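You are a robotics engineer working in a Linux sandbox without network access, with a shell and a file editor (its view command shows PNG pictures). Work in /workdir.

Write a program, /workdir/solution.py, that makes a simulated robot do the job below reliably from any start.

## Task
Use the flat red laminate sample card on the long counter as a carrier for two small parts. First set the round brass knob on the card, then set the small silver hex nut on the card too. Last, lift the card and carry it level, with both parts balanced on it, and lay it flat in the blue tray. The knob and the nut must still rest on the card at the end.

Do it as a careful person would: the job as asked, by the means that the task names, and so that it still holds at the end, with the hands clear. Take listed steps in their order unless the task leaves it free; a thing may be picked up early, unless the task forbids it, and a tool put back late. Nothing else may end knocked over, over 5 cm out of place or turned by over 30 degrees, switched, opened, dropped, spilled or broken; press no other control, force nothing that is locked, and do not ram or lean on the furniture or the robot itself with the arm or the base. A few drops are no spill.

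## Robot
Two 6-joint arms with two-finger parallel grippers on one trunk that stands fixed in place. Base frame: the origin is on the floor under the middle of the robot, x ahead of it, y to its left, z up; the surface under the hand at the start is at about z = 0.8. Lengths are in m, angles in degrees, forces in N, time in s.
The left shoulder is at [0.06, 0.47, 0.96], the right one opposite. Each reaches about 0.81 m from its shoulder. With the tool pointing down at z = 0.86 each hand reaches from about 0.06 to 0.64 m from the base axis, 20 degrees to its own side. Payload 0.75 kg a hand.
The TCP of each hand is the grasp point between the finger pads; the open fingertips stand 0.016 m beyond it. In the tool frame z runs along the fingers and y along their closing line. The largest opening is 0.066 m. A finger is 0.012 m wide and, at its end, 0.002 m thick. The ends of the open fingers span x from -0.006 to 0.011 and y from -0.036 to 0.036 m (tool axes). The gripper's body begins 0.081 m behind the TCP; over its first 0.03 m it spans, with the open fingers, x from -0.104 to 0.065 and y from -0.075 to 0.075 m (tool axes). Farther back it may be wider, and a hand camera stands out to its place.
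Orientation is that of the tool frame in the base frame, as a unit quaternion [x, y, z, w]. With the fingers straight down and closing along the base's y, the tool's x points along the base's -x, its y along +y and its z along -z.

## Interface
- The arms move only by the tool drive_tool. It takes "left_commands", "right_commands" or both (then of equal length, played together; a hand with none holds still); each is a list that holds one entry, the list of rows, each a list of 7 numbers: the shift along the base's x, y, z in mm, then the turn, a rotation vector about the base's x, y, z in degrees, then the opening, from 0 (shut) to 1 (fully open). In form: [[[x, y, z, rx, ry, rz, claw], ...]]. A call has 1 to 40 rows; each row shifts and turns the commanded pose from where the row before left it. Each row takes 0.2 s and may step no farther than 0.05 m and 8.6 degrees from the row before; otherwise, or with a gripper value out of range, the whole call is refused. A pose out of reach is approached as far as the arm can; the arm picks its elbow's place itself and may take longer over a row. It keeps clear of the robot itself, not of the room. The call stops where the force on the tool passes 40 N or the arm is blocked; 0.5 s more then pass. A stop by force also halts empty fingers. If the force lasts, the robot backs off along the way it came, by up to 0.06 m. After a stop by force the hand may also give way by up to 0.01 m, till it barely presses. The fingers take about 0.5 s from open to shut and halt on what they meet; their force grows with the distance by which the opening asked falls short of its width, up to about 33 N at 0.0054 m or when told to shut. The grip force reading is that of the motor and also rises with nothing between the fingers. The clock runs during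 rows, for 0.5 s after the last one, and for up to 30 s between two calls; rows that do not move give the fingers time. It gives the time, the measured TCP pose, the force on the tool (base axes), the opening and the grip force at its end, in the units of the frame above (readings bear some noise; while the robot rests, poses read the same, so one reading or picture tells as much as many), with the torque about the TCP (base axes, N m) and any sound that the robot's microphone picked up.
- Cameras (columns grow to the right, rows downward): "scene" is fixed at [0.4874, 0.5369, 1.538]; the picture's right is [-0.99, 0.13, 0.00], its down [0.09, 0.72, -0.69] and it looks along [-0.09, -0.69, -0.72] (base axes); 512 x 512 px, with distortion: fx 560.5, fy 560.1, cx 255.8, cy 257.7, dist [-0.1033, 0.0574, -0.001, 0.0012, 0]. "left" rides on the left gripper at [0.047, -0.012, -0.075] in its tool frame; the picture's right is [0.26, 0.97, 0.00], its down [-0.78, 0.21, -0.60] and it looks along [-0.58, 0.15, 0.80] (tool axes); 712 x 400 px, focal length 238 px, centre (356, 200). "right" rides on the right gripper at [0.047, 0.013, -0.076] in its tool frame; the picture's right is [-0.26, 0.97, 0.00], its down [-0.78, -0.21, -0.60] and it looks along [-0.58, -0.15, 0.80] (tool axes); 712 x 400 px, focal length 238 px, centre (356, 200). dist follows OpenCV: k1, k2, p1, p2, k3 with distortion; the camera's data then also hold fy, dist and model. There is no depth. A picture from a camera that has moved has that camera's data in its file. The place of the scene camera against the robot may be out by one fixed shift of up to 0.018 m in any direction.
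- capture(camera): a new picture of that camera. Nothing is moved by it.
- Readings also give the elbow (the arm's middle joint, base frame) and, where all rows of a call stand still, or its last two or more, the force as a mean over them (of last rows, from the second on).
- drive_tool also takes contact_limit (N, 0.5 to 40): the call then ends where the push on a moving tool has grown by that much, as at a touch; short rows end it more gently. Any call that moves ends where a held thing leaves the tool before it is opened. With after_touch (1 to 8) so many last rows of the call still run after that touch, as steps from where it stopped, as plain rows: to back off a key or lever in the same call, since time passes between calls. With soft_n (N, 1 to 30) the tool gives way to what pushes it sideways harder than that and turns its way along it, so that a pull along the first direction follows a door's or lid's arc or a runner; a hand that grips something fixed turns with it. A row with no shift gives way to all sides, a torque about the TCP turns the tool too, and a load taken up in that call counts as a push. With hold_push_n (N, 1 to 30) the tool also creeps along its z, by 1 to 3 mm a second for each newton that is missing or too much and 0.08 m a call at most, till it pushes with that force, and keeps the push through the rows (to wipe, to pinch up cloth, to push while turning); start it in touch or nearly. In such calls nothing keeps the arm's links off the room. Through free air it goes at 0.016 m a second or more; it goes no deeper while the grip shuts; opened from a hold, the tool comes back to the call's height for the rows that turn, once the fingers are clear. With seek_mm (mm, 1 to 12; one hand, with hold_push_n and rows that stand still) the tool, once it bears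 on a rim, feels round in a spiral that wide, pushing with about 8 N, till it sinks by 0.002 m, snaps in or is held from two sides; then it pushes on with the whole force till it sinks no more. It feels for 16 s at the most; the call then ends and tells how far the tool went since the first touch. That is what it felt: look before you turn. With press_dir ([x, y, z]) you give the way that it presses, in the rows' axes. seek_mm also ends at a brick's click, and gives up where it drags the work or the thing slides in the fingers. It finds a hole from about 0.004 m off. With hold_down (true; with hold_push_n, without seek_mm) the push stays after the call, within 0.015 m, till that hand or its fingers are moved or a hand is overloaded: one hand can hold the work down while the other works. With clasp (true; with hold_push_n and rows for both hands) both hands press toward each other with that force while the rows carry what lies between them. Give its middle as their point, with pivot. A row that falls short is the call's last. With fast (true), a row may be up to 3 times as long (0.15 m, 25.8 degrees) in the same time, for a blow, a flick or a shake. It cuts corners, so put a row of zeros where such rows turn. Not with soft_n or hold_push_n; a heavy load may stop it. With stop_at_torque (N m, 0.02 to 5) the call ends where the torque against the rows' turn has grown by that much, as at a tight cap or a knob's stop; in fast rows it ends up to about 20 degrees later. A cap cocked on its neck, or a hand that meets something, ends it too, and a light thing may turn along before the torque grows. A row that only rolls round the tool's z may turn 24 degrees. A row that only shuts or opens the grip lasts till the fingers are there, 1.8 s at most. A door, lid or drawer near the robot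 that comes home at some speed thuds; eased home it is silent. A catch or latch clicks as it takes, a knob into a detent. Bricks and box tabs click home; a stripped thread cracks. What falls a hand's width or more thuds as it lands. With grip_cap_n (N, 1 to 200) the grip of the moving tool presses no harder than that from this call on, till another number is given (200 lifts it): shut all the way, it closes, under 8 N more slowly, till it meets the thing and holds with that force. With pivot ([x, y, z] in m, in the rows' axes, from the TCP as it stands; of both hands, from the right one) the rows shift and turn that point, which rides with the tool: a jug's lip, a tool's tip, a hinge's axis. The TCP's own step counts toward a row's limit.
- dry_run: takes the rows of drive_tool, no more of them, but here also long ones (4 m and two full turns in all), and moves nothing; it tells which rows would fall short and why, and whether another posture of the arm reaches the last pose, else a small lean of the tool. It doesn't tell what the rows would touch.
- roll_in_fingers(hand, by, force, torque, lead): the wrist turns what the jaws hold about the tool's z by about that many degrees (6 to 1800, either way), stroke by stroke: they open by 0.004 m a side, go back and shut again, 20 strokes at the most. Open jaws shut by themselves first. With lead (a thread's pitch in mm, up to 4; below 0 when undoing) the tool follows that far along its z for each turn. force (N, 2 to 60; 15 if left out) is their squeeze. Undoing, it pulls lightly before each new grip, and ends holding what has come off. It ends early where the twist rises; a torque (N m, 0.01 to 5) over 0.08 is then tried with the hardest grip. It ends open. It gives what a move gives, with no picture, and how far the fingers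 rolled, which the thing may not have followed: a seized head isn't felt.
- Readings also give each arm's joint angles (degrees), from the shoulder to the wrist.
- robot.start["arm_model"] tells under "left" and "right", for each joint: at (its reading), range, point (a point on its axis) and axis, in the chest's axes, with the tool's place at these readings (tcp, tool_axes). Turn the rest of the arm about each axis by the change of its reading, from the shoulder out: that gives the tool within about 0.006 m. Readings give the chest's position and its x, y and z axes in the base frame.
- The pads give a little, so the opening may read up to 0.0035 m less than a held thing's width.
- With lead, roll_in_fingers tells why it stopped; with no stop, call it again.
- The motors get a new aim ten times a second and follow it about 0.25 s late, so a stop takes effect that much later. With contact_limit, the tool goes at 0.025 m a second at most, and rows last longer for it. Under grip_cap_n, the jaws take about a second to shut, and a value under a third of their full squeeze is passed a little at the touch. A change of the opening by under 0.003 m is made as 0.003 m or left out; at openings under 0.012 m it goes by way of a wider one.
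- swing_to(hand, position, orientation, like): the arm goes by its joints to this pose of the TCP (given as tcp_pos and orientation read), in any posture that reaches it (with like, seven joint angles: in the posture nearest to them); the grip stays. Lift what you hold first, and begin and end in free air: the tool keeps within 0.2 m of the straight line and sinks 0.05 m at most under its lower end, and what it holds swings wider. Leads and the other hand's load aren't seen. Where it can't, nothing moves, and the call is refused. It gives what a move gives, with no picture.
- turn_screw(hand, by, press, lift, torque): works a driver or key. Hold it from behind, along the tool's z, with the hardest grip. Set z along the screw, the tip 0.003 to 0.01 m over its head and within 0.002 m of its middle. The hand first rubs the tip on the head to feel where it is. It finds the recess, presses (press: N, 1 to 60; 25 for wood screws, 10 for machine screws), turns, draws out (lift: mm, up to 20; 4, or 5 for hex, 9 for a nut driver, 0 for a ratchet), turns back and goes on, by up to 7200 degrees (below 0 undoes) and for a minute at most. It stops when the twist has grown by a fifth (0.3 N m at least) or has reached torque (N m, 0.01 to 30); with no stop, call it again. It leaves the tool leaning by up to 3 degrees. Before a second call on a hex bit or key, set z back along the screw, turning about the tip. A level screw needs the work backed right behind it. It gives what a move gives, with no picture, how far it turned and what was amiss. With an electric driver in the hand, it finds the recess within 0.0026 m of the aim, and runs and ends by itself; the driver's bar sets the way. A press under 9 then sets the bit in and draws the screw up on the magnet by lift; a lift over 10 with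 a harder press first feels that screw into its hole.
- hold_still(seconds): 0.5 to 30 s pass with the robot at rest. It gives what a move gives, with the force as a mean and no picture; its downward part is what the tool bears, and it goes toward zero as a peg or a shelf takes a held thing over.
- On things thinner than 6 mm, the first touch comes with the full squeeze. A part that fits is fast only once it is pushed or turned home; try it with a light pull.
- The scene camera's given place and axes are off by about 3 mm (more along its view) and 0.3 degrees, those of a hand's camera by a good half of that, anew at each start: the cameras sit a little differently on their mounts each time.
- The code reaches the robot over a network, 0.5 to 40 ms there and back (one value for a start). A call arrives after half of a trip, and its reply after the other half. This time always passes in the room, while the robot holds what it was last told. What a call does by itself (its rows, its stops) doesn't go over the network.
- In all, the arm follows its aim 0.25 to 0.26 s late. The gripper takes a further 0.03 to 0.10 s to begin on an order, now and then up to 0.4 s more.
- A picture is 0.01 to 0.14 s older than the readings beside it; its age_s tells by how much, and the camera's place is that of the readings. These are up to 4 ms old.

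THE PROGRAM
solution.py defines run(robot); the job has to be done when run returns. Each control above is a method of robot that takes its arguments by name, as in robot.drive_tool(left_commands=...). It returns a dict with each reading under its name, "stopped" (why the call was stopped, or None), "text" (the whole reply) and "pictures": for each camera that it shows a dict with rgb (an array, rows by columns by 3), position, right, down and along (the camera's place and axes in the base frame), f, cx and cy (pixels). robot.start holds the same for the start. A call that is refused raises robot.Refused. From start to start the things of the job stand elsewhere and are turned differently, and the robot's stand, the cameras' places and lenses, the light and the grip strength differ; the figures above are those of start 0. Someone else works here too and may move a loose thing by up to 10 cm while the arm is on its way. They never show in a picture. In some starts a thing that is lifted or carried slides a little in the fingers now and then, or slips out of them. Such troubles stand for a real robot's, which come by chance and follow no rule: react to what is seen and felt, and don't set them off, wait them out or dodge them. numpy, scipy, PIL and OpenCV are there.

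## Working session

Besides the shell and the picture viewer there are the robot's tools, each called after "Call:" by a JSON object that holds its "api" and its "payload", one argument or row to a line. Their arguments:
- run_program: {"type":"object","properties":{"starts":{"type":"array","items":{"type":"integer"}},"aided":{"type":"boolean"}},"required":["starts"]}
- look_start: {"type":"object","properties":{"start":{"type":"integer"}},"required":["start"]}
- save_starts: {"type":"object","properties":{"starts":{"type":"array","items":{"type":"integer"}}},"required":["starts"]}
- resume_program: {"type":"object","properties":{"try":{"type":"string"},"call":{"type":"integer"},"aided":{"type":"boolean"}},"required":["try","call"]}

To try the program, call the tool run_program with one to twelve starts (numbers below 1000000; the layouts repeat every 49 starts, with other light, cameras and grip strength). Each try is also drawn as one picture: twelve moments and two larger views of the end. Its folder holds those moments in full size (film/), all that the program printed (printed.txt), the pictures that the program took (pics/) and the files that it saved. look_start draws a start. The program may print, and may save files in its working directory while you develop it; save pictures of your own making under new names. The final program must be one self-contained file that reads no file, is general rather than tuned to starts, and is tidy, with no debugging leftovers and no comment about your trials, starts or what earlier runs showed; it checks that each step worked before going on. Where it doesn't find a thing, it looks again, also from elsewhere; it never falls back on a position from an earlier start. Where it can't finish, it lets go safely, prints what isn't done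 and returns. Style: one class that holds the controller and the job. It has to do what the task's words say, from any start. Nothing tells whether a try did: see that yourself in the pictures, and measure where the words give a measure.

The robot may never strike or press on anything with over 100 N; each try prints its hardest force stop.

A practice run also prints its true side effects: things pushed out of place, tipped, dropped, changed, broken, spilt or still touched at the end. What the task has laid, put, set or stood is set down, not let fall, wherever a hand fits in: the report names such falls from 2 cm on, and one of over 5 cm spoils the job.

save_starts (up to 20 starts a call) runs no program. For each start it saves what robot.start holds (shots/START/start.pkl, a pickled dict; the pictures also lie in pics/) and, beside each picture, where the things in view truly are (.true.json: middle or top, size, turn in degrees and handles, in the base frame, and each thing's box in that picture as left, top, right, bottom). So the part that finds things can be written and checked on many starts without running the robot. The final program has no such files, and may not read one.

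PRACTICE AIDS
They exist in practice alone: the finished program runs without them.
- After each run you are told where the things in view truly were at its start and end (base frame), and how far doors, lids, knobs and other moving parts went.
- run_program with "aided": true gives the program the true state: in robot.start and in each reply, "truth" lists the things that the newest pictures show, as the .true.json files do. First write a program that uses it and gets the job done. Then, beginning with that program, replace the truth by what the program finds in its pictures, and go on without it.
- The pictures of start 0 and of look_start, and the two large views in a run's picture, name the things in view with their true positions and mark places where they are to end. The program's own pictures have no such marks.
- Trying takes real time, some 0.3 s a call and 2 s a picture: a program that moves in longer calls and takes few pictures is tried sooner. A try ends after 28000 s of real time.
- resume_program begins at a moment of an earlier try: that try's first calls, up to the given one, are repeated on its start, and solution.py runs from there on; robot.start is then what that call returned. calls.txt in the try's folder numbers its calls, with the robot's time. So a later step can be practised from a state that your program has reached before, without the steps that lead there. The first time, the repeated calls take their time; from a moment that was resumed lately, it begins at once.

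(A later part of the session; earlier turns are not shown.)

```bash
cd /workdir && cat dev.py && cat mock.py && cat t7.py && ls runs && cat runs/007_start3/printed.txt | cut -c1-220 | head -250
```

```text
# ======== development wrapper (never part of the final program) ========
import pickle, traceback
np.set_printoptions(precision=1, suppress=True, linewidth=220)
_N = {'card': 'laminate sample', 'knob': 'cabinet knob', 'nut': 'hex nut', 'tray': 'parts tray'}
class _Rec:
    def __init__(s, r): s.r = r; s.start = r.start; s.log = []; s.n = 0; s.T = {}; s.up(r.start)
    def up(s, r):
        for t in r.get('truth') or []: s.T[t['name']] = t
    def drive_tool(s, **k):
        r = s.r.drive_tool(**k); s.n += 1; s.up(r); s.log.append(('drive', s.n, k, r))
        if r['stopped']: print('   STOP', s.n, r['stopped'], '||', r['text'][:300].replace('\n', ' '))
        return r
    def capture(s, **k):
        r = s.r.capture(**k); s.n += 1; s.up(r); s.log.append(('cap', s.n, k, dict(r, T=dict(s.T)))); return r
class Dev(CardCarrier):
    def tr(s, names=('card', 'knob', 'nut')):
        return ' '.join(f"{k}{np.array(t['centre'])*1000}y{t['yaw']:.0f}t{t['tilt']}" for k in names for t in [s.robot.T.get(_N[k])] if t)
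    def move(s, arm, pose, pace=0.03, free=True):
        try: super().move(arm, pose, pace, free)
        finally:
            e = s.hand_pose(arm) - pose; r = s.reading
            s.robot.log.append(('move', s.robot.n, arm.hand, dict(pose=pose, err=e, free=free, held=arm.held, zeros=arm.zeros.copy(), way=arm.way.copy(), trail=arm.trail.copy())))
            print(f"  {s.robot.n} t{r['clock']:.0f} {arm.hand[0]} {'go' if free else 'tc'} {pose[:3]*1000}{np.degrees(pose[3:])} e{e[:3]*1000}{np.degrees(e[3:])} F{np.array(r[arm.hand+'_ft_force'])} w{r[arm.hand+'_width']*1000:.1f}", s.tr([arm.held]) if arm.held else '')
    def refine(s, view, th):
        ok = super().refine(view, th); t = s.robot.T.get(_N[th.name])
        print(f"  {s.robot.n} see {view.arm.hand[0] if view.arm else 's'} {th.name} ok={ok} {th.xy*1000} y{np.degrees(th.yaw):.0f} b{th.base:.3f} s{th.score:.2f} c{th.cover:.2f} x{th.surprise:.1f}", f"err{(th.xy-t['centre'][:2])*1000}" if t else '', f"z{np.degrees(view.arm.zeros)}" if view.arm else '')
        return ok
    def transfer(s, name, stage=None):
        print('TRANSFER', name, stage, s.tr()); super().transfer(name, stage); print('  after', s.tr())
    def touch_down(s, arm, pose):
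        h = super().touch_down(arm, pose); print(f'  TOUCH {h*1000:.1f}', s.tr()); return h
    def take(s, plan, replan):
        print(f'TAKE {plan.name} {plan.arm.hand} cost {plan.cost:.1f}')
        try: return super().take(plan, replan)
        finally: print(f"  GRIP w{s.reading[plan.arm.hand+'_width']*1000:.1f} f{s.reading[plan.arm.hand+'_finger_force']}", s.tr())
def run(robot):
    r = _Rec(robot)
    try: Dev(r).work()
    except Exception: traceback.print_exc(); print(traceback.format_exc())
    pickle.dump((r.start, r.log), open('log.pkl', 'wb'))
    print('calls', r.n)
import pickle,glob,json,numpy as np,cv2,importlib,sys,time
import sol
from sol import *
np.set_printoptions(precision=2,suppress=True,linewidth=200)
NAMES={'card':'laminate sample','knob':'cabinet knob','nut':'hex nut','tray':'parts tray'}
class Mock:
    def __init__(s,n): s.start=pickle.load(open(f'shots/{n}/start.pkl','rb')); s.pic=None
    def capture(s,camera): return {'pictures':{camera:s.pic or s.start['pictures'][camera]}}
def truth0(n):
    T={}
    for c in ['scene','left','right']:
        for t in json.load(open(f'shots/{n}/pics/000_{c}.true.json'))['things']: T.setdefault(t['name'],t)
    return T
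def err(th,t):
    per={'card':180,'tray':180,'nut':60,'knob':1e-9}[th.name]
    return (th.xy-t['centre'][:2])*1000,(np.degrees(th.yaw)-t['yaw']+per/2)%per-per/2
from mock import *
def setup(n):
    m=Mock(n); J=CardCarrier(m); T=truth0(n)
    if 'hex nut' not in T: T['hex nut']=dict(centre=[.5,-.05,0],yaw=0)
    for k,nm in NAMES.items(): J.things[k]=Record(name=k,xy=np.array(T[nm]['centre'][:2]),yaw=np.radians(T[nm]['yaw']+(30 if k=='nut' else 0)),base=.8)
    for a in J.arms.values(): a.parked=True
    return J
def show(p): return 'none' if p.cost==np.inf else f'{p.arm.hand[0]} {p.cost:.1f} t{np.degrees(p.take[4]):.0f} h{np.degrees(p.take[3]):.0f}>{np.degrees(p.put[3]):.0f}'
if __name__=='__main__':
  for n in range(49):
    J=setup(n); t0=time.time()
    o=' | '.join(show(J.plan(k,J.destinations(k))) for k in('knob','nut','card'))
    st=J.better_place(J.to_do())
    if st:
        o+=f'  STAGE {st.place[:2]} {np.degrees(st.yaw):.0f} '+show(J.plan('card',[st.place],st.yaw))
        J.things['card']=Record(name='card',xy=st.place[:2],yaw=st.yaw,base=.8)
        o+=' :: '+' | '.join(show(J.plan(k,J.destinations(k))) for k in('knob','nut','card'))
    print(n,o,'%.1fs'%(time.time()-t0))
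004_start0
005_start1
005_start10
005_start22
005_start4
006_start12
006_start13
006_start19
006_start2
006_start25
006_start28
006_start3
006_start35
006_start42
006_start44
006_start6
006_start9
007_start3
  1 t3 l go [ 120.  220. 1020.][-70.   0.] e[-0.7  2.6 10.4][-0.1  0.5] F[  1.9 -11.2   5.3] w65.9 
  2 t6 r go [ 120. -220. 1020.][70.  0.] e[ 0.5 -0.2  4.8][-0.3  0.5] F[ -0.5 -11.3  -6.7] w65.9 
  3 see s tray ok=True [ 453.5 -434.2] y128 b0.800 s1.86 c1.00 x0.0 err[  1.5 -26.2] 
  3 see s card ok=True [ 436.4 -157.5] y27 b0.800 s1.76 c0.92 x0.0 err[  0.4 -18.5] 
  4 t11 r go [ 439.9 -435.5 1020. ][5.2 0. ] e[-2.2  0.5 -1.9][ 0.3 -0. ] F[-16.2  -1.6  -7.6] w65.9 
  5 t12 r go [ 439.9 -435.5 1020. ][5.2 0. ] e[-0.2 -0.1 -0.1][-0.2 -0.5] F[-16.2  -0.7  -8.2] w65.9 
  6 see r tray ok=True [ 455.5 -415.9] y130 b0.800 s1.32 c0.54 x0.6 err[ 3.5 -7.9] z[-0.  -0.3 -0.2  0.5 -1.7 -0. ]
  7 t15 r go [ 120. -220. 1020.][70.  0.] e[0.3 2.1 2.1][0.3 0.6] F[ -2.2 -12.6  -6.4] w65.9 
  8 see s tray ok=True [ 453.5 -434.2] y128 b0.800 s1.92 c1.00 x0.0 err[  1.5 -26.2] 
TRANSFER knob None card[ 436. -139.  803.]y-152t0 knob[344.  71. 813.]y65t0 nut[499. -16. 803.]y100t0
  9 t18 r go [ 418.9 -172.8  966.7][60. 20.] e[-2.6 -1.1 -2.9][-0.1  0.1] F[-13.8  -8.3  -3.2] w65.9 
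  10 t20 r go [ 426.9 -158.9  898.1][60. 20.] e[-1.8 -2.  -2.5][-0.  -0.5] F[3.4 1.9 7. ] w65.9 
  11 see r card ok=True [ 444.7 -133.7] y28 b0.800 s1.68 c0.96 x1.2 err[8.7 5.3] z[-0.1 -0.2 -0.2  1.8 -2.7  0.3]
  11 see r knob ok=False [ 419.7 -131.7] y0 b0.806 s0.61 c0.00 x0.0 err[  75.7 -202.7] z[-0.1 -0.2 -0.2  1.8 -2.7  0.3]
TAKE knob right cost 0.4
  12 t22 r go [ 421.8 -167.8  941.8][60. 20.] e[1.4 1.7 6.4][0.3 0.9] F[-0.4 -0.7 -9.5] w65.9 
  13 t24 r go [327.   35.1 978.7][60. 20.] e[-1.2 -0.  -6.2][-0.5 -0.2] F[-10.3 -22.6  -6.4] w65.9 
  14 t25 r go [335.1  49.  910.1][60. 20.] e[ 0.1 -0.3 -2.1][-0.1  0.3] F[-0.4  2.5  5.2] w65.9 
  16 see r knob ok=True [351.1  77.5] y-4 b0.800 s1.63 c0.71 x0.1 err[7.1 6.5] z[-0.1 -0.3 -0.2  1.7 -2.6  0.3]
  17 t28 r go [346.5  70.9 846.3][55.8 20. ] e[ 0.2 -0.8  0. ][0.2 0.1] F[-10.1 -22.8   0.6] w39.9 
  18 see r knob ok=True [351.8  78.2] y1 b0.800 s1.48 c0.69 x0.1 err[7.8 7.2] z[-0.1 -0.2 -0.3  1.6 -2.8  0.3]
  19 t30 r go [351.8  78.2 820. ][61.4 20. ] e[-1.3  0.3 -0.4][-0.2  0. ] F[-13.8 -22.1   1.6] w39.9 
  20 t31 r go [351.8  78.2 812. ][61.4 20. ] e[-0.8 -2.2 -2.9][-0.1 -0.5] F[2.2 6.2 5.2] w39.9 
  21 see r knob ok=True [352.9  80.9] y0 b0.800 s1.46 c0.82 x0.8 err[8.9 9.9] z[-0.1  0.  -0.4  1.7 -3.5  0.6]
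  GRIP w30.4 f26.0 card[ 436. -139.  803.]y-152t0 knob[345.  70. 813.]y66t0 nut[499. -16. 803.]y100t0
Looking again: the fingers missed the knob.
  24 t40 r go [351.8  78.2 842. ][61.4 20. ] e[2.4 3.  7.9][0.2 0.9] F[ 0.3  0.9 -9.1] w42.4 
  25 t42 r go [340.4  57.2 944.3][61.4 20. ] e[0.7 0.8 0.9][0.1 0. ] F[-2.  -2.8 -8.8] w42.4 
  26 t45 r go [ 120. -220. 1020.][70.  0.] e[0.5 3.3 9.4][-0.3  0.9] F[ 4.9 12.6  4.1] w42.4 
  27 see s tray ok=True [ 455.5 -415.8] y128 b0.800 s1.92 c1.00 x0.0 err[ 3.5 -7.8] 
  27 see s card ok=True [ 438.4 -139.1] y27 b0.800 s1.76 c0.93 x0.0 err[ 2.4 -0.1] 
TRANSFER knob None card[ 436. -139.  803.]y-152t0 knob[346.  70. 813.]y66t0 nut[499. -16. 803.]y100t0
  28 t50 r go [ 418.9 -172.9  966.7][60. 20.] e[-2.  -1.7 -4.7][ 0.3 -1.2] F[-14.5  -8.4  -1.7] w42.4 
  29 t51 r go [ 427.  -159.   898.1][60. 20.] e[ 1.  -1.8  0.3][-0.3  0.1] F[2.3 2.1 6.4] w42.4 
  30 see r card ok=True [ 446.8 -130.6] y28 b0.800 s1.78 c0.93 x0.3 err[10.8  8.4] z[-0.2  0.  -0.3  2.3 -3.3  0.8]
  30 see r nut ok=False [ 515.8 -127.6] y18 b0.800 s0.79 c0.00 x0.0 err[  16.8 -111.6] z[-0.2  0.  -0.3  2.3 -3.3  0.8]
TAKE knob right cost 0.4
  31 t53 r go [ 421.8 -167.8  941.8][60. 20.] e[1.  1.3 1.7][0.5 0.8] F[-1.7 -1.6 -9.9] w42.4 
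  32 t55 r go [328.   34.7 978.7][60. 20.] e[ 0.6 -0.6 -3. ][-0.6  0.1] F[-10.9 -22.9  -7. ] w42.4 
  33 t56 r go [336.   48.6 910.1][60. 20.] e[-1.4  0.6 -1.8][-0.1 -0.3] F[1.1 2.7 5.4] w42.4 
  35 see r knob ok=True [352.6  80.8] y-2 b0.800 s1.61 c0.68 x0.2 err[ 6.6 10.8] z[-0.2 -0.1 -0.4  2.3 -3.2  0.8]
  36 t59 r go [348.4  74.  846.3][57.9 20. ] e[0.1 0.5 1.5][0.6 0.5] F[-10.9 -23.5   1. ] w39.5 
  37 see r knob ok=True [353.2  79.9] y2 b0.800 s1.49 c0.69 x0.1 err[7.2 9.9] z[-0.2 -0.  -0.4  2.1 -3.4  0.8]
  38 t61 r go [353.2  79.9 820. ][61.7 20. ] e[-0.5  0.6 -0.7][-0.7 -0.1] F[-13.2 -22.9   2.7] w39.5 
  39 t62 r go [353.2  79.9 812. ][61.7 20. ] e[-1.4 -2.6 -2.8][ 0.2 -0.5] F[1.8 5.3 5.5] w39.5 
  40 see r knob ok=True [354.6  81.9] y0 b0.800 s1.47 c0.81 x0.7 err[ 8.6 11.9] z[-0.2  0.2 -0.5  2.1 -4.   1.1]
  GRIP w30.4 f25.2 card[ 436. -139.  803.]y-152t0 knob[347.  70. 813.]y66t0 nut[499. -16. 803.]y100t0
Looking again: the fingers missed the knob.
  43 t71 r go [353.2  79.9 842. ][61.7 20. ] e[0.9 1.6 1.6][0.3 0.5] F[-0.2 -3.2 -8.3] w42.4 
  44 t72 r go [341.9  58.9 944.3][61.7 20. ] e[0.5 0.7 3.8][-0.2  0.2] F[-2.9 -4.2 -9. ] w42.4 
  45 t76 r go [ 120. -220. 1020.][70.  0.] e[1.3 1.7 6.8][-0.3  0.4] F[ 3.6 13.4  3.1] w42.4 
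  46 see s tray ok=True [ 455.5 -415.8] y128 b0.800 s1.92 c1.00 x0.0 err[ 3.5 -7.8] 
  46 see s card ok=True [ 438.4 -139.1] y27 b0.800 s1.76 c0.91 x0.0 err[ 2.4 -0.1] 
TRANSFER knob None card[ 436. -139.  803.]y-152t0 knob[347.  70. 813.]y67t0 nut[499. -16. 803.]y100t0
  47 t80 r go [ 418.9 -172.9  966.7][60. 20.] e[-1.8 -0.3 -3.9][ 0.2 -0.4] F[-14.4  -8.6  -2.4] w42.4 
  48 t82 r go [ 427.  -159.   898.1][60. 20.] e[-0.8 -2.5 -1.8][-0.1 -0.4] F[3.6 1.  7.3] w42.4 
  49 see r card ok=True [ 447.7 -128.9] y27 b0.800 s1.79 c0.95 x0.3 err[11.7 10.1] z[-0.2  0.2 -0.4  2.5 -3.7  1.2]
TAKE knob right cost 0.4
  50 t83 r go [ 421.9 -167.8  941.8][60. 20.] e[1.7 3.6 2.4][0.5 0.9] F[-1.7 -0.9 -9. ] w42.4 
  51 t86 r go [329.5  34.7 978.7][60. 20.] e[-0.3 -0.5 -1.8][-0.4  0.4] F[ -9.9 -23.3  -7.2] w42.4 
  52 t87 r go [337.5  48.6 910.1][60. 20.] e[-0.5 -1.2 -3.2][-0.1 -0.4] F[2.5 4.7 6.3] w42.4 
  54 see r knob ok=True [353.3  83.3] y-5 b0.800 s1.57 c0.68 x0.3 err[ 6.3 13.3] z[-0.2 -0.  -0.4  2.5 -3.6  1.2]
  55 t90 r go [348.8  76.7 846.3][55.4 20. ] e[-0.2  1.2  1.1][-0.1  0.6] F[-11.2 -22.8   0.5] w39.5 
  56 see r knob ok=True [353.7  81.8] y-2 b0.800 s1.52 c0.69 x0.1 err[ 6.7 11.8] z[-0.2  0.1 -0.5  2.3 -3.6  1.2]
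  57 t92 r go [353.7  81.8 820. ][58.5 20. ] e[-0.3 -0.1 -0.4][-0.4  0.1] F[-12.  -23.1   2.2] w39.5 
  58 t93 r go [353.7  81.8 812. ][58.5 20. ] e[-1.9 -3.  -4.6][ 0.1 -0.9] F[1.  3.3 5.1] w39.5 
  59 see r knob ok=True [355.   83.2] y-3 b0.800 s1.42 c0.81 x0.4 err[ 8.  13.2] z[-0.1  0.2 -0.5  2.3 -4.2  1.5]
  60 t95 r go [353.7  81.8 832. ][58.5 20. ] e[1.4 2.6 4.8][-0.   0.8] F[-1.5 -2.3 -8.5] w39.5 
  61 t96 r go [355.   83.2 820. ][57.2 20. ] e[ 0.4 -0.8 -0.3][ 0.4 -0.1] F[-11.6 -23.4   2. ] w39.5 
  62 t97 r go [355.   83.2 812. ][57.2 20. ] e[-0.6 -2.1 -3.3][-0.2 -0.2] F[2.8 4.5 5.4] w39.5 
  63 see r knob ok=True [355.7  84.4] y2 b0.800 s1.43 c0.81 x0.4 err[ 8.7 14.4] z[-0.1  0.3 -0.6  2.1 -4.6  1.8]
  GRIP w30.0 f25.1 card[ 436. -139.  803.]y-152t0 knob[347.  70. 813.]y67t0 nut[499. -16. 803.]y100t0
Looking again: the fingers missed the knob.
  66 t106 r go [355.   83.2 842. ][57.2 20. ] e[0.5 0.8 2.8][-0. -0.] F[-0.3 -0.9 -7.9] w42.6 
  67 t108 r go [342.   63.1 944.3][57.2 20. ] e[0.4 0.2 1.8][-0.1  0.2] F[-1.4 -1.9 -8.9] w42.6 
  68 t111 r go [ 120. -220. 1020.][70.  0.] e[2.2 4.2 9.6][-0.1  0.6] F[ 5.  13.1  4.3] w42.6 
  69 see s tray ok=True [ 455.5 -415.9] y128 b0.800 s1.92 c1.00 x0.0 err[ 3.5 -7.9] 
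  69 see s card ok=True [ 438.4 -139.1] y27 b0.800 s1.76 c0.92 x0.0 err[ 2.4 -0.1] 
TRANSFER knob None card[ 436. -139.  803.]y-152t0 knob[347.  70. 813.]y69t0 nut[499. -16. 803.]y100t0
  70 t115 r go [ 418.9 -172.9  966.7][60. 20.] e[-1.3  1.1 -0.7][ 0.2 -0.4] F[-13.6  -8.6  -2.5] w42.6 
  71 t117 r go [ 426.9 -159.   898.1][60. 20.] e[ 0.9 -1.   0.6][-0.1  0.1] F[2.6 1.1 6.4] w42.6 
  72 see r card ok=True [ 449.3 -128.9] y26 b0.800 s1.81 c0.96 x0.5 err[13.3 10.1] z[-0.1  0.3 -0.5  2.1 -3.9  2. ]
  72 see r knob ok=False [ 424.3 -126.9] y0 b0.806 s0.60 c0.00 x0.0 err[  77.3 -196.9] z[-0.1  0.3 -0.5  2.1 -3.9  2. ]
TAKE knob right cost 0.4
  73 t118 r go [ 421.8 -167.8  941.8][60. 20.] e[-0.   2.8  2.1][0.3 0.8] F[-1.7  0.3 -9.3] w42.6 
  74 t121 r go [329.5  34.7 978.7][60. 20.] e[ 0.2  0.5 -2.9][-0.3 -0.1] F[-11.2 -23.1  -6.8] w42.6 
  75 t122 r go [337.5  48.6 910.1][60. 20.] e[-0.3 -1.3 -0.8][-0.4 -0. ] F[2.4 5.6 7.1] w42.6 
  77 see r knob ok=True [356.   83.7] y-3 b0.800 s1.59 c0.69 x0.4 err[ 9.  13.7] z[-0.1  0.1 -0.6  2.  -3.8  2.1]
  78 t125 r go [350.1  74.5 845.5][57.5 25. ] e[-0.8 -0.2 -0.6][0.9 0.1] F[2.2 2.4 5.2] w39.7 
  79 see r knob ok=True [356.   83.6] y-0 b0.800 s1.42 c0.75 x0.2 err[ 9.  13.6] z[-0.1  0.2 -0.6  1.9 -4.1  2.1]
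  80 t127 r go [356.   83.6 820. ][59.8 25. ] e[-1.  -3.2 -3.7][-0.1 -0.4] F[-12.1 -20.    1.8] w39.7 
  81 t128 r go [356.   83.6 812. ][59.8 25. ] e[ 0.1 -0.3  0.4][-0.2 -0.2] F[2.6 5.9 6.3] w39.7 
  82 see r knob ok=True [356.7  84. ] y0 b0.800 s1.49 c0.82 x0.6 err[ 9.7 14. ] z[-0.1  0.4 -0.7  1.7 -4.6  2.3]
  GRIP w14.1 f26.6 card[ 436. -139.  803.]y-152t0 knob[348.  69. 813.]y73t0 nut[499. -16. 803.]y100t0
  84 t133 r go [356.   83.6 835. ][59.8 25. ] e[0.7 3.  2.7][0.1 0.7] F[  0.5   0.5 -10. ] w14.1 knob[346.  70. 839.]y73t0
  85 t134 r go [375.8  28.7 835. ][63.6 25. ] e[-0.2  0.6  0.7][0.1 0. ] F[11.9 20.1 -4.8] w14.1 knob[363.  13. 837.]y77t1
  86 t136 r go [395.5 -26.2 835. ][67.4 25. ] e[-0.   1.4  1.1][ 0.2 -0. ] F[13.4 17.9 -3.4] w14.1 knob[382. -41. 838.]y81t1
  87 t138 r go [415.3 -81.1 835. ][71.2 25. ] e[-0.8  0.3 -0.1][ 0.3 -0.1] F[13.3 13.  -5.2] w14.1 knob[399. -96. 837.]y85t1
  88 t140 r go [ 435. -136.  835.][75. 25.] e[ 1.1 -0.2  0.5][-0.1 -0.2] F[14.1 12.1 -6.6] w14.1 knob[ 419. -150.  838.]y89t2
  89 see r card ok=True [ 448.5 -128.2] y25 b0.800 s1.15 c0.71 x1.9 err[12.5 10.8] z[-0.1  0.3 -0.8  2.3 -3.5  3.1]
  90 t141 r go [ 434. -135.  832.][75. 25.] e[-3.2 -3.2 -4.1][ 0.2 -0.4] F[4.1 2.  5.7] w14.1 knob[ 417. -153.  828.]y90t1
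  91 t142 r go [ 434. -135.  827.][75. 25.] e[-2.4  0.1 -2.6][ 0.1 -0.4] F[-3.8 -3.1  3.8] w14.1 knob[ 418. -149.  825.]y89t0
  92 t143 r tc [ 434. -135.  825.][75. 25.] e[-1.1  0.1 -0.4][-0.1 -0.2] F[-6.1 -4.   3.5] w14.1 knob[ 420. -150.  825.]y89t0
  93 t144 r tc [ 434. -135.  823.][75. 25.] e[-0.1 -0.1  0.9][-0.1 -0.1] F[-2.1 -1.2  5.1] w14.1 knob[ 421. -149.  824.]y89t0
  94 t144 r tc [ 434. -135.  821.][75. 25.] e[ 0.3 -0.1  1.2][-0.3 -0.1] F[-0.5 -0.7  4.5] w14.1 knob[ 421. -149.  823.]y89t0
  95 t145 r tc [ 434. -135.  819.][75. 25.] e[0.8 0.3 1. ][-0.3 -0.1] F[-0.4  0.4  4.2] w14.1 knob[ 421. -149.  820.]y89t0
  96 t146 r tc [ 434. -135.  817.][75. 25.] e[1.1 0.8 1.8][-0.3 -0. ] F[1.  1.2 5.9] w14.1 knob[ 422. -149.  819.]y89t1
  97 t147 r tc [ 434. -135.  815.][75. 25.] e[1.4 1.  3.8][-0.3  0.2] F[0.  0.4 7. ] w14.1 knob[ 422. -148.  819.]y89t0
  TOUCH 0.8 card[ 436. -139.  803.]y-152t0 knob[ 422. -148.  819.]y89t0 nut[499. -16. 803.]y100t0
  99 t152 r go [ 434.  -135.   848.8][75. 25.] e[4.9 2.9 6.9][0.4 1.1] F[ -1.8  -0.8 -10.1] w25.8 
  100 t154 r go [ 425.8 -165.5  945.1][75. 25.] e[2.3 0.2 1.7][-0.4 -0.1] F[-0.9  0.9 -9.7] w25.8 
  after card[ 436. -139.  803.]y-152t0 knob[ 421. -148.  819.]y88t0 nut[499. -16. 803.]y100t0
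TRANSFER nut None card[ 436. -139.  803.]y-152t0 knob[ 421. -148.  819.]y88t0 nut[499. -16. 803.]y100t0
  101 t158 r go [ 418.1 -136.3  895.7][15. 25.] e[-0.6  1.8 -0.3][0.1 1.1] F[-10.4 -13.7  -0.9] w25.8 
  102 see r card ok=True [ 444.9 -129.6] y27 b0.800 s1.41 c0.80 x1.2 err[8.9 9.4] z[-0.1  0.3 -1.   2.1 -2.6  1.8]
  102 see r knob ok=True [ 432.9 -139.6] y-5 b0.806 s1.37 c0.39 x0.1 err[11.9  8.4] z[-0.1  0.3 -1.   2.  -2.5  1.7]
TAKE nut right cost 1.2
  103 t159 r go [ 403.3 -140.2  942.5][15. 25.] e[ 4.  -1.6  3.9][-0.9  1.4] F[  0.4  -1.2 -10.3] w25.8 
  104 t162 r go [476.3 -61.2 962.7][60. 25.] e[-2.2  1.1 -3.5][-0.  -0.2] F[-18.6 -15.6  -6. ] w25.8 
  105 t163 r go [487.3 -42.2 895.7][60. 25.] e[ 2.3 -2.1  0.6][-0.1  0.2] F[-15.9 -15.5  -0.4] w25.8 
  107 see r nut ok=True [507.3  -5.9] y11 b0.800 s1.19 c0.88 x0.1 err[ 8.3 10.1] z[-0.1  0.2 -1.   2.1 -2.4  1.7]
  108 t166 r go [503.8 -16.3 833.5][71.4 25. ] e[-2.8 -1.  -1.4][ 0.  -0.5] F[-21.  -18.    0.6] w33.8 
  109 see r nut ok=True [505.9  -6.3] y9 b0.800 s1.17 c0.82 x0.2 err[6.9 9.7] z[-0.1  0.1 -0.9  2.1 -2.1  1.9]
  110 t168 r go [505.9  -6.3 814. ][69.5 25. ] e[-0.2  1.6 -0.5][0.6 0.4] F[-19.5 -18.4   2.6] w33.8 
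  111 t169 r go [505.9  -6.3 809. ][69.5 25. ] e[-1.6 -0.5 -1.8][ 0.3 -0.1] F[5.4 4.5 4.5] w33.8 
  112 t170 r tc [505.9  -6.3 807. ][69.5 25. ] e[0.7 0.9 0.9][-0.3  0.1] F[-16.7 -16.3   2.5] w33.8 
  113 t171 r tc [505.9  -6.3 805. ][69.5 25. ] e[-0.5 -0.2 -1.5][-0.4  0.2] F[7.4 6.2 7.7] w34.0 
  114 t172 r tc [505.9  -6.3 803. ][69.5 25. ] e[-0.2  0.1  0.7][-0.4  0. ] F[-9.  -8.4  3.8] w33.8 
  115 t172 r tc [505.9  -6.3 801. ][69.5 25. ] e[1.1 0.3 2.6][-0.4  0.3] F[-15.7 -12.8   5.2] w34.0 
  116 t173 r tc [505.9  -6.3 799. ][69.5 25. ] e[1.8 0.7 4.4][-0.3  0.7] F[ 1.  -0.7 10.1] w34.0 
  TOUCH 3.4 card[ 436. -139.  803.]y-152t0 knob[ 421. -148.  819.]y88t0 nut[499. -16. 803.]y100t0
  117 see r nut ok=True [505.8  -7. ] y10 b0.800 s1.19 c0.99 x0.5 err[6.8 9. ] z[-0.1  0.3 -1.   2.1 -2.3  1.7]
  GRIP w16.8 f26.9 card[ 436. -139.  803.]y-152t0 knob[ 421. -148.  819.]y88t0 nut[497. -15. 804.]y101t0
  119 t179 r go [505.9  -6.3 845. ][69.5 25. ] e[ 1.3 -0.5  0.8][-0.4  0.1] F[-2.1 -1.9 -9.3] w16.8 nut[499. -19. 848.]y101t1
  120 t181 r go [487.9 -61.6 845. ][64.7 25. ] e[1.  2.4 2.7][0.1 0. ] F[18.4 16.4 -3.7] w16.8 nut[480. -71. 849.]y96t1
  121 t182 r go [ 469.9 -117.   845. ][60. 25.] e[-1.   1.   0.5][0.2 0. ] F[16.3 12.9 -4.4] w16.8 nut[ 458. -128.  847.]y92t1
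  122 see r card ok=True [ 445.2 -129.5] y27 b0.800 s1.01 c0.33 x0.1 err[9.2 9.5] z[-0.1  0.3 -1.   2.2 -2.5  1.7]
  123 t184 r go [ 470.1 -116.7  820. ][60. 25.] e[-0.2 -2.2 -3.7][-0.2 -0.2] F[3.6 3.3 6.3] w16.8 nut[ 458. -131.  818.]y91t1
  124 t185 r go [ 470.1 -116.7  815. ][60. 25.] e[-0.6  0.  -0.7][0.1 0. ] F[ 1.3 -0.2  5.7] w16.8 nut[ 458. -129.  816.]y92t1
  125 t186 r tc [ 470.1 -116.7  813. ][60. 25.] e[-0.7 -0.7 -1.3][ 0.2 -0.3] F[-5.3 -3.5  3.1] w16.8 nut[ 458. -130.  813.]y92t1
  126 t187 r tc [ 470.1 -116.7  811. ][60. 25.] e[-1.2 -0.9  0.1][ 0.3 -0.4] F[-2.7 -3.3  5.2] w16.8 nut[ 457. -130.  812.]y92t1
  127 t188 r tc [ 470.1 -116.7  809. ][60. 25.] e[-0.9 -0.8 -0.4][ 0.5 -0.3] F[ 0.4 -1.8  6. ] w16.8 nut[ 458. -130.  810.]y92t1
  128 t189 r tc [ 470.1 -116.7  807. ][60. 25.] e[-0.6 -0.5  1.2][ 0.4 -0.2] F[-1.2 -2.2  6.4] w16.8 nut[ 458. -130.  810.]y92t1
  129 t190 r tc [ 470.1 -116.7  805. ][60. 25.] e[0.1 0.2 3. ][0.4 0.1] F[1.3 0.  8.7] w16.8 nut[ 459. -129.  810.]y92t1
  TOUCH 2.0 card[ 436. -139.  803.]y-152t0 knob[ 421. -148.  819.]y88t0 nut[ 459. -129.  810.]y92t1
  131 t195 r go [ 470.1 -116.7  838. ][60. 25.] e[1.  2.9 4.1][0.7 0.5] F[ -2.7  -0.7 -10. ] w28.8 
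  132 t197 r go [ 452.5 -147.3  945.7][60. 25.] e[ 1.1 -0.7  0.9][-0.4 -0.2] F[-1.6 -0.6 -9.4] w28.8 
  after card[ 436. -138.  803.]y-152t0 knob[ 421. -148.  819.]y88t0 nut[ 459. -128.  809.]y92t0
TRANSFER card None card[ 436. -138.  803.]y-152t0 knob[ 421. -148.  819.]y88t0 nut[ 459. -128.  809.]y92t0
  133 t199 r go [ 448.1 -128.   900.7][27.1  5. ] e[ 1.7 -2.5 -1.3][-0.2  0.8] F[-16.2 -15.2  -4.3] w28.8 
  134 see r card ok=True [ 446.3 -127.4] y27 b0.800 s1.30 c0.77 x0.2 err[10.3 10.6] z[-0.1  0.3 -1.1  2.2 -3.   1.8]
  134 see r knob ok=True [ 431.7 -137.4] y0 b0.806 s1.41 c0.59 x0.0 err[10.7 10.6] z[-0.1  0.3 -1.1  2.1 -3.   1.8]
  134 see r nut ok=True [ 470.  -117.6] y1 b0.806 s1.17 c1.00 x0.0 err[11.  10.4] z[-0.1  0.3 -1.1  2.1 -3.   1.8]
TAKE card right cost 0.0
  135 t201 r go [ 440.9 -130.1  835.2][27.1  5. ] e[ 1.6 -1.2 -0.8][-0.2  0.2] F[5.  2.2 6.4] w28.8 
  137 see r card ok=True [ 445.9 -127.8] y27 b0.800 s1.52 c0.93 x0.1 err[ 9.9 10.2] z[-0.1  0.3 -1.1  2.3 -2.8  1.7]
  138 t204 r go [ 439.8 -131.   814. ][27.3  5. ] e[ 0.6 -0.5 -0.3][-0.6  0.1] F[5.  1.7 6.3] w65.7 
  139 t205 r go [ 439.8 -131.   809. ][27.3  5. ] e[-0.5 -0.1  0.1][-0.4 -0. ] F[4.3 3.4 4.9] w65.7 
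  140 t206 r tc [ 439.8 -131.   807. ][27.3  5. ] e[-0.2  0.5 -0.6][-0.2 -0. ] F[-11.8 -11.    2.5] w65.7 
  141 t207 r tc [ 439.8 -131.   805. ][27.3  5. ] e[-0.   0.5 -1.2][0.  0.1] F[1.6 0.6 3.7] w65.7 
  142 t208 r tc [ 439.8 -131.   803. ][27.3  5. ] e[-0.9  0.2 -0.3][ 0.  -0.1] F[3.6 2.9 5.7] w65.7 
  143 t209 r tc [ 439.8 -131.   801. ][27.3  5. ] e[-0.9  0.3  1.2][ 0.2 -0.1] F[ 5.2  3.  10.6] w65.5 
  144 t210 r tc [ 439.8 -131.   799. ][27.3  5. ] e[-0.7  0.4  3.3][0.4 0. ] F[ 2.5  1.2 13.9] w65.5 
  TOUCH 2.3 card[ 436. -138.  803.]y-152t0 knob[ 421. -148.  819.]y88t0 nut[ 459. -128.  809.]y92t0
  145 see r card ok=True [ 445.5 -129.4] y27 b0.800 s1.39 c0.91 x0.4 err[9.5 8.6] z[-0.1  0.2 -1.   2.1 -2.6  1.8]
  GRIP w54.0 f27.2 card[ 433. -134.  803.]y-151t0 knob[ 419. -144.  819.]y89t0 nut[ 457. -124.  810.]y93t0
  147 t215 r go [ 439.8 -131.   853. ][27.3  5. ] e[0.5 0.9 0.7][0.3 0.1] F[ 0.1  0.2 -9.2] w54.0 card[ 437. -136.  855.]y-152t0
  148 t217 r go [ 443. -188.  853.][24.9  5. ] e[-0.3  1.1  0.6][-0.1 -0. ] F[16.3 12.1 -4.6] w54.0 card[ 438. -193.  854.]y-155t0
  149 t219 r go [ 446.1 -244.9  853. ][22.4  5. ] e[ 0.4 -0.3  1.2][ 0.  -0.1] F[16.3  9.9 -3.4] w54.0 card[ 441. -251.  855.]y-157t0
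  150 t220 r go [ 449.2 -301.9  853. ][19.9  5. ] e[0.7 0.3 0.8][0.3 0.1] F[15.6  8.7 -3.6] w54.0 card[ 443. -307.  854.]y-159t0
  151 t222 r go [ 452.4 -358.9  853. ][17.5  5. ] e[-1.1  0.4  0. ][-0.2  0.3] F[15.9  6.  -5.2] w54.0 card[ 444. -364.  853.]y-162t0
  152 t224 r go [ 455.5 -415.9  853. ][15.  5.] e[ 1.1 -0.4  0.3][-0.1 -0.2] F[14.5  3.8 -6. ] w54.0 card[ 448. -421.  854.]y-165t0
  153 see s tray ok=True [ 455.3 -416.1] y128 b0.800 s1.67 c0.88 x0.0 err[ 3.3 -8.1] 
  154 t226 r go [ 455.3 -416.1  818. ][15.  5.] e[-0.8 -1.1 -2.3][-0.1 -0.1] F[4.5 0.9 7.2] w54.0 card[ 446. -422.  816.]y-165t0
  155 t227 r go [ 455.3 -416.1  813. ][15.  5.] e[-0.1  0.4  0.3][0.5 0.1] F[2.2 0.  4.8] w54.0 card[ 446. -420.  814.]y-164t0
  156 t228 r tc [ 455.3 -416.1  811. ][15.  5.] e[-0.9  0.4 -0.5][ 0.5 -0.3] F[ 3.6 -0.9  5.8] w54.0 card[ 445. -420.  811.]y-164t0
  157 t229 r tc [ 455.3 -416.1  809. ][15.  5.] e[-1.   0.3 -0.4][ 0.5 -0.1] F[4.5 0.1 5.4] w54.0 card[ 445. -420.  809.]y-164t0
  158 t230 r tc [ 455.3 -416.1  807. ][15.  5.] e[-1.3  0.5 -0. ][ 0.4 -0.3] F[ 1.6 -1.   6.5] w54.0 card[ 445. -420.  807.]y-164t0
  159 t230 r tc [ 455.3 -416.1  805. ][15.  5.] e[-1.   0.4  1.6][ 0.5 -0. ] F[ 4.1  0.6 10.2] w54.0 card[ 445. -420.  807.]y-164t0
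  160 t231 r tc [ 455.3 -416.1  803. ][15.  5.] e[-0.2  0.4  3.5][0.3 0.1] F[-16.   -1.5   6.7] w54.0 card[ 446. -420.  807.]y-164t0
  TOUCH 2.5 card[ 446. -420.  807.]y-164t0 knob[ 430. -427.  823.]y77t0 nut[ 472. -416.  814.]y80t0
  162 t237 r go [ 455.3 -416.1  836.5][15.  5.] e[-0.1  0.9  2.2][0.5 0.1] F[ -3.    0.6 -11.4] w64.3 
  163 t239 r go [ 458.6 -415.2  941.1][15.  5.] e[ 1.  -1.5  1.2][-0.4  0.2] F[ -1.4  -0.2 -10.3] w64.3 
  after card[ 448. -422.  807.]y-164t0 knob[ 432. -429.  823.]y77t0 nut[ 474. -417.  813.]y80t0
  164 t240 r go [ 464.3 -414.9  904.7][15.  5.] e[-0.9 -0.9 -0.3][-0.4 -0.2] F[ 3.3 -0.8  6.3] w64.3 
  165 see r card ok=True [ 463.  -414.4] y15 b0.804 s1.44 c0.86 x0.9 err[15.   7.6] z[-0.1  0.2 -0.6  2.5 -3.3  1.7]
  165 see r knob ok=True [ 446.7 -422.4] y1 b0.810 s1.33 c0.57 x0.1 err[14.7  6.6] z[-0.1  0.2 -0.7  2.4 -3.1  1.8]
  165 see r nut ok=True [ 488.1 -410.3] y-11 b0.810 s1.19 c1.00 x0.0 err[14.1  6.7] z[-0.1  0.2 -0.7  2.4 -3.1  1.7]
  166 t241 r go [ 465.4 -414.6  940.4][15.  5.] e[1.8 1.2 0.3][ 0.2 -0.4] F[-0.7  0.9 -9.9] w64.3 
  167 t245 r go [ 120. -220. 1020.][70.  0.] e[-0.8  0.9 -0.1][-0.1 -0.2] F[ -1.8 -10.7  -7.9] w64.3 
Done.
calls 167
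```

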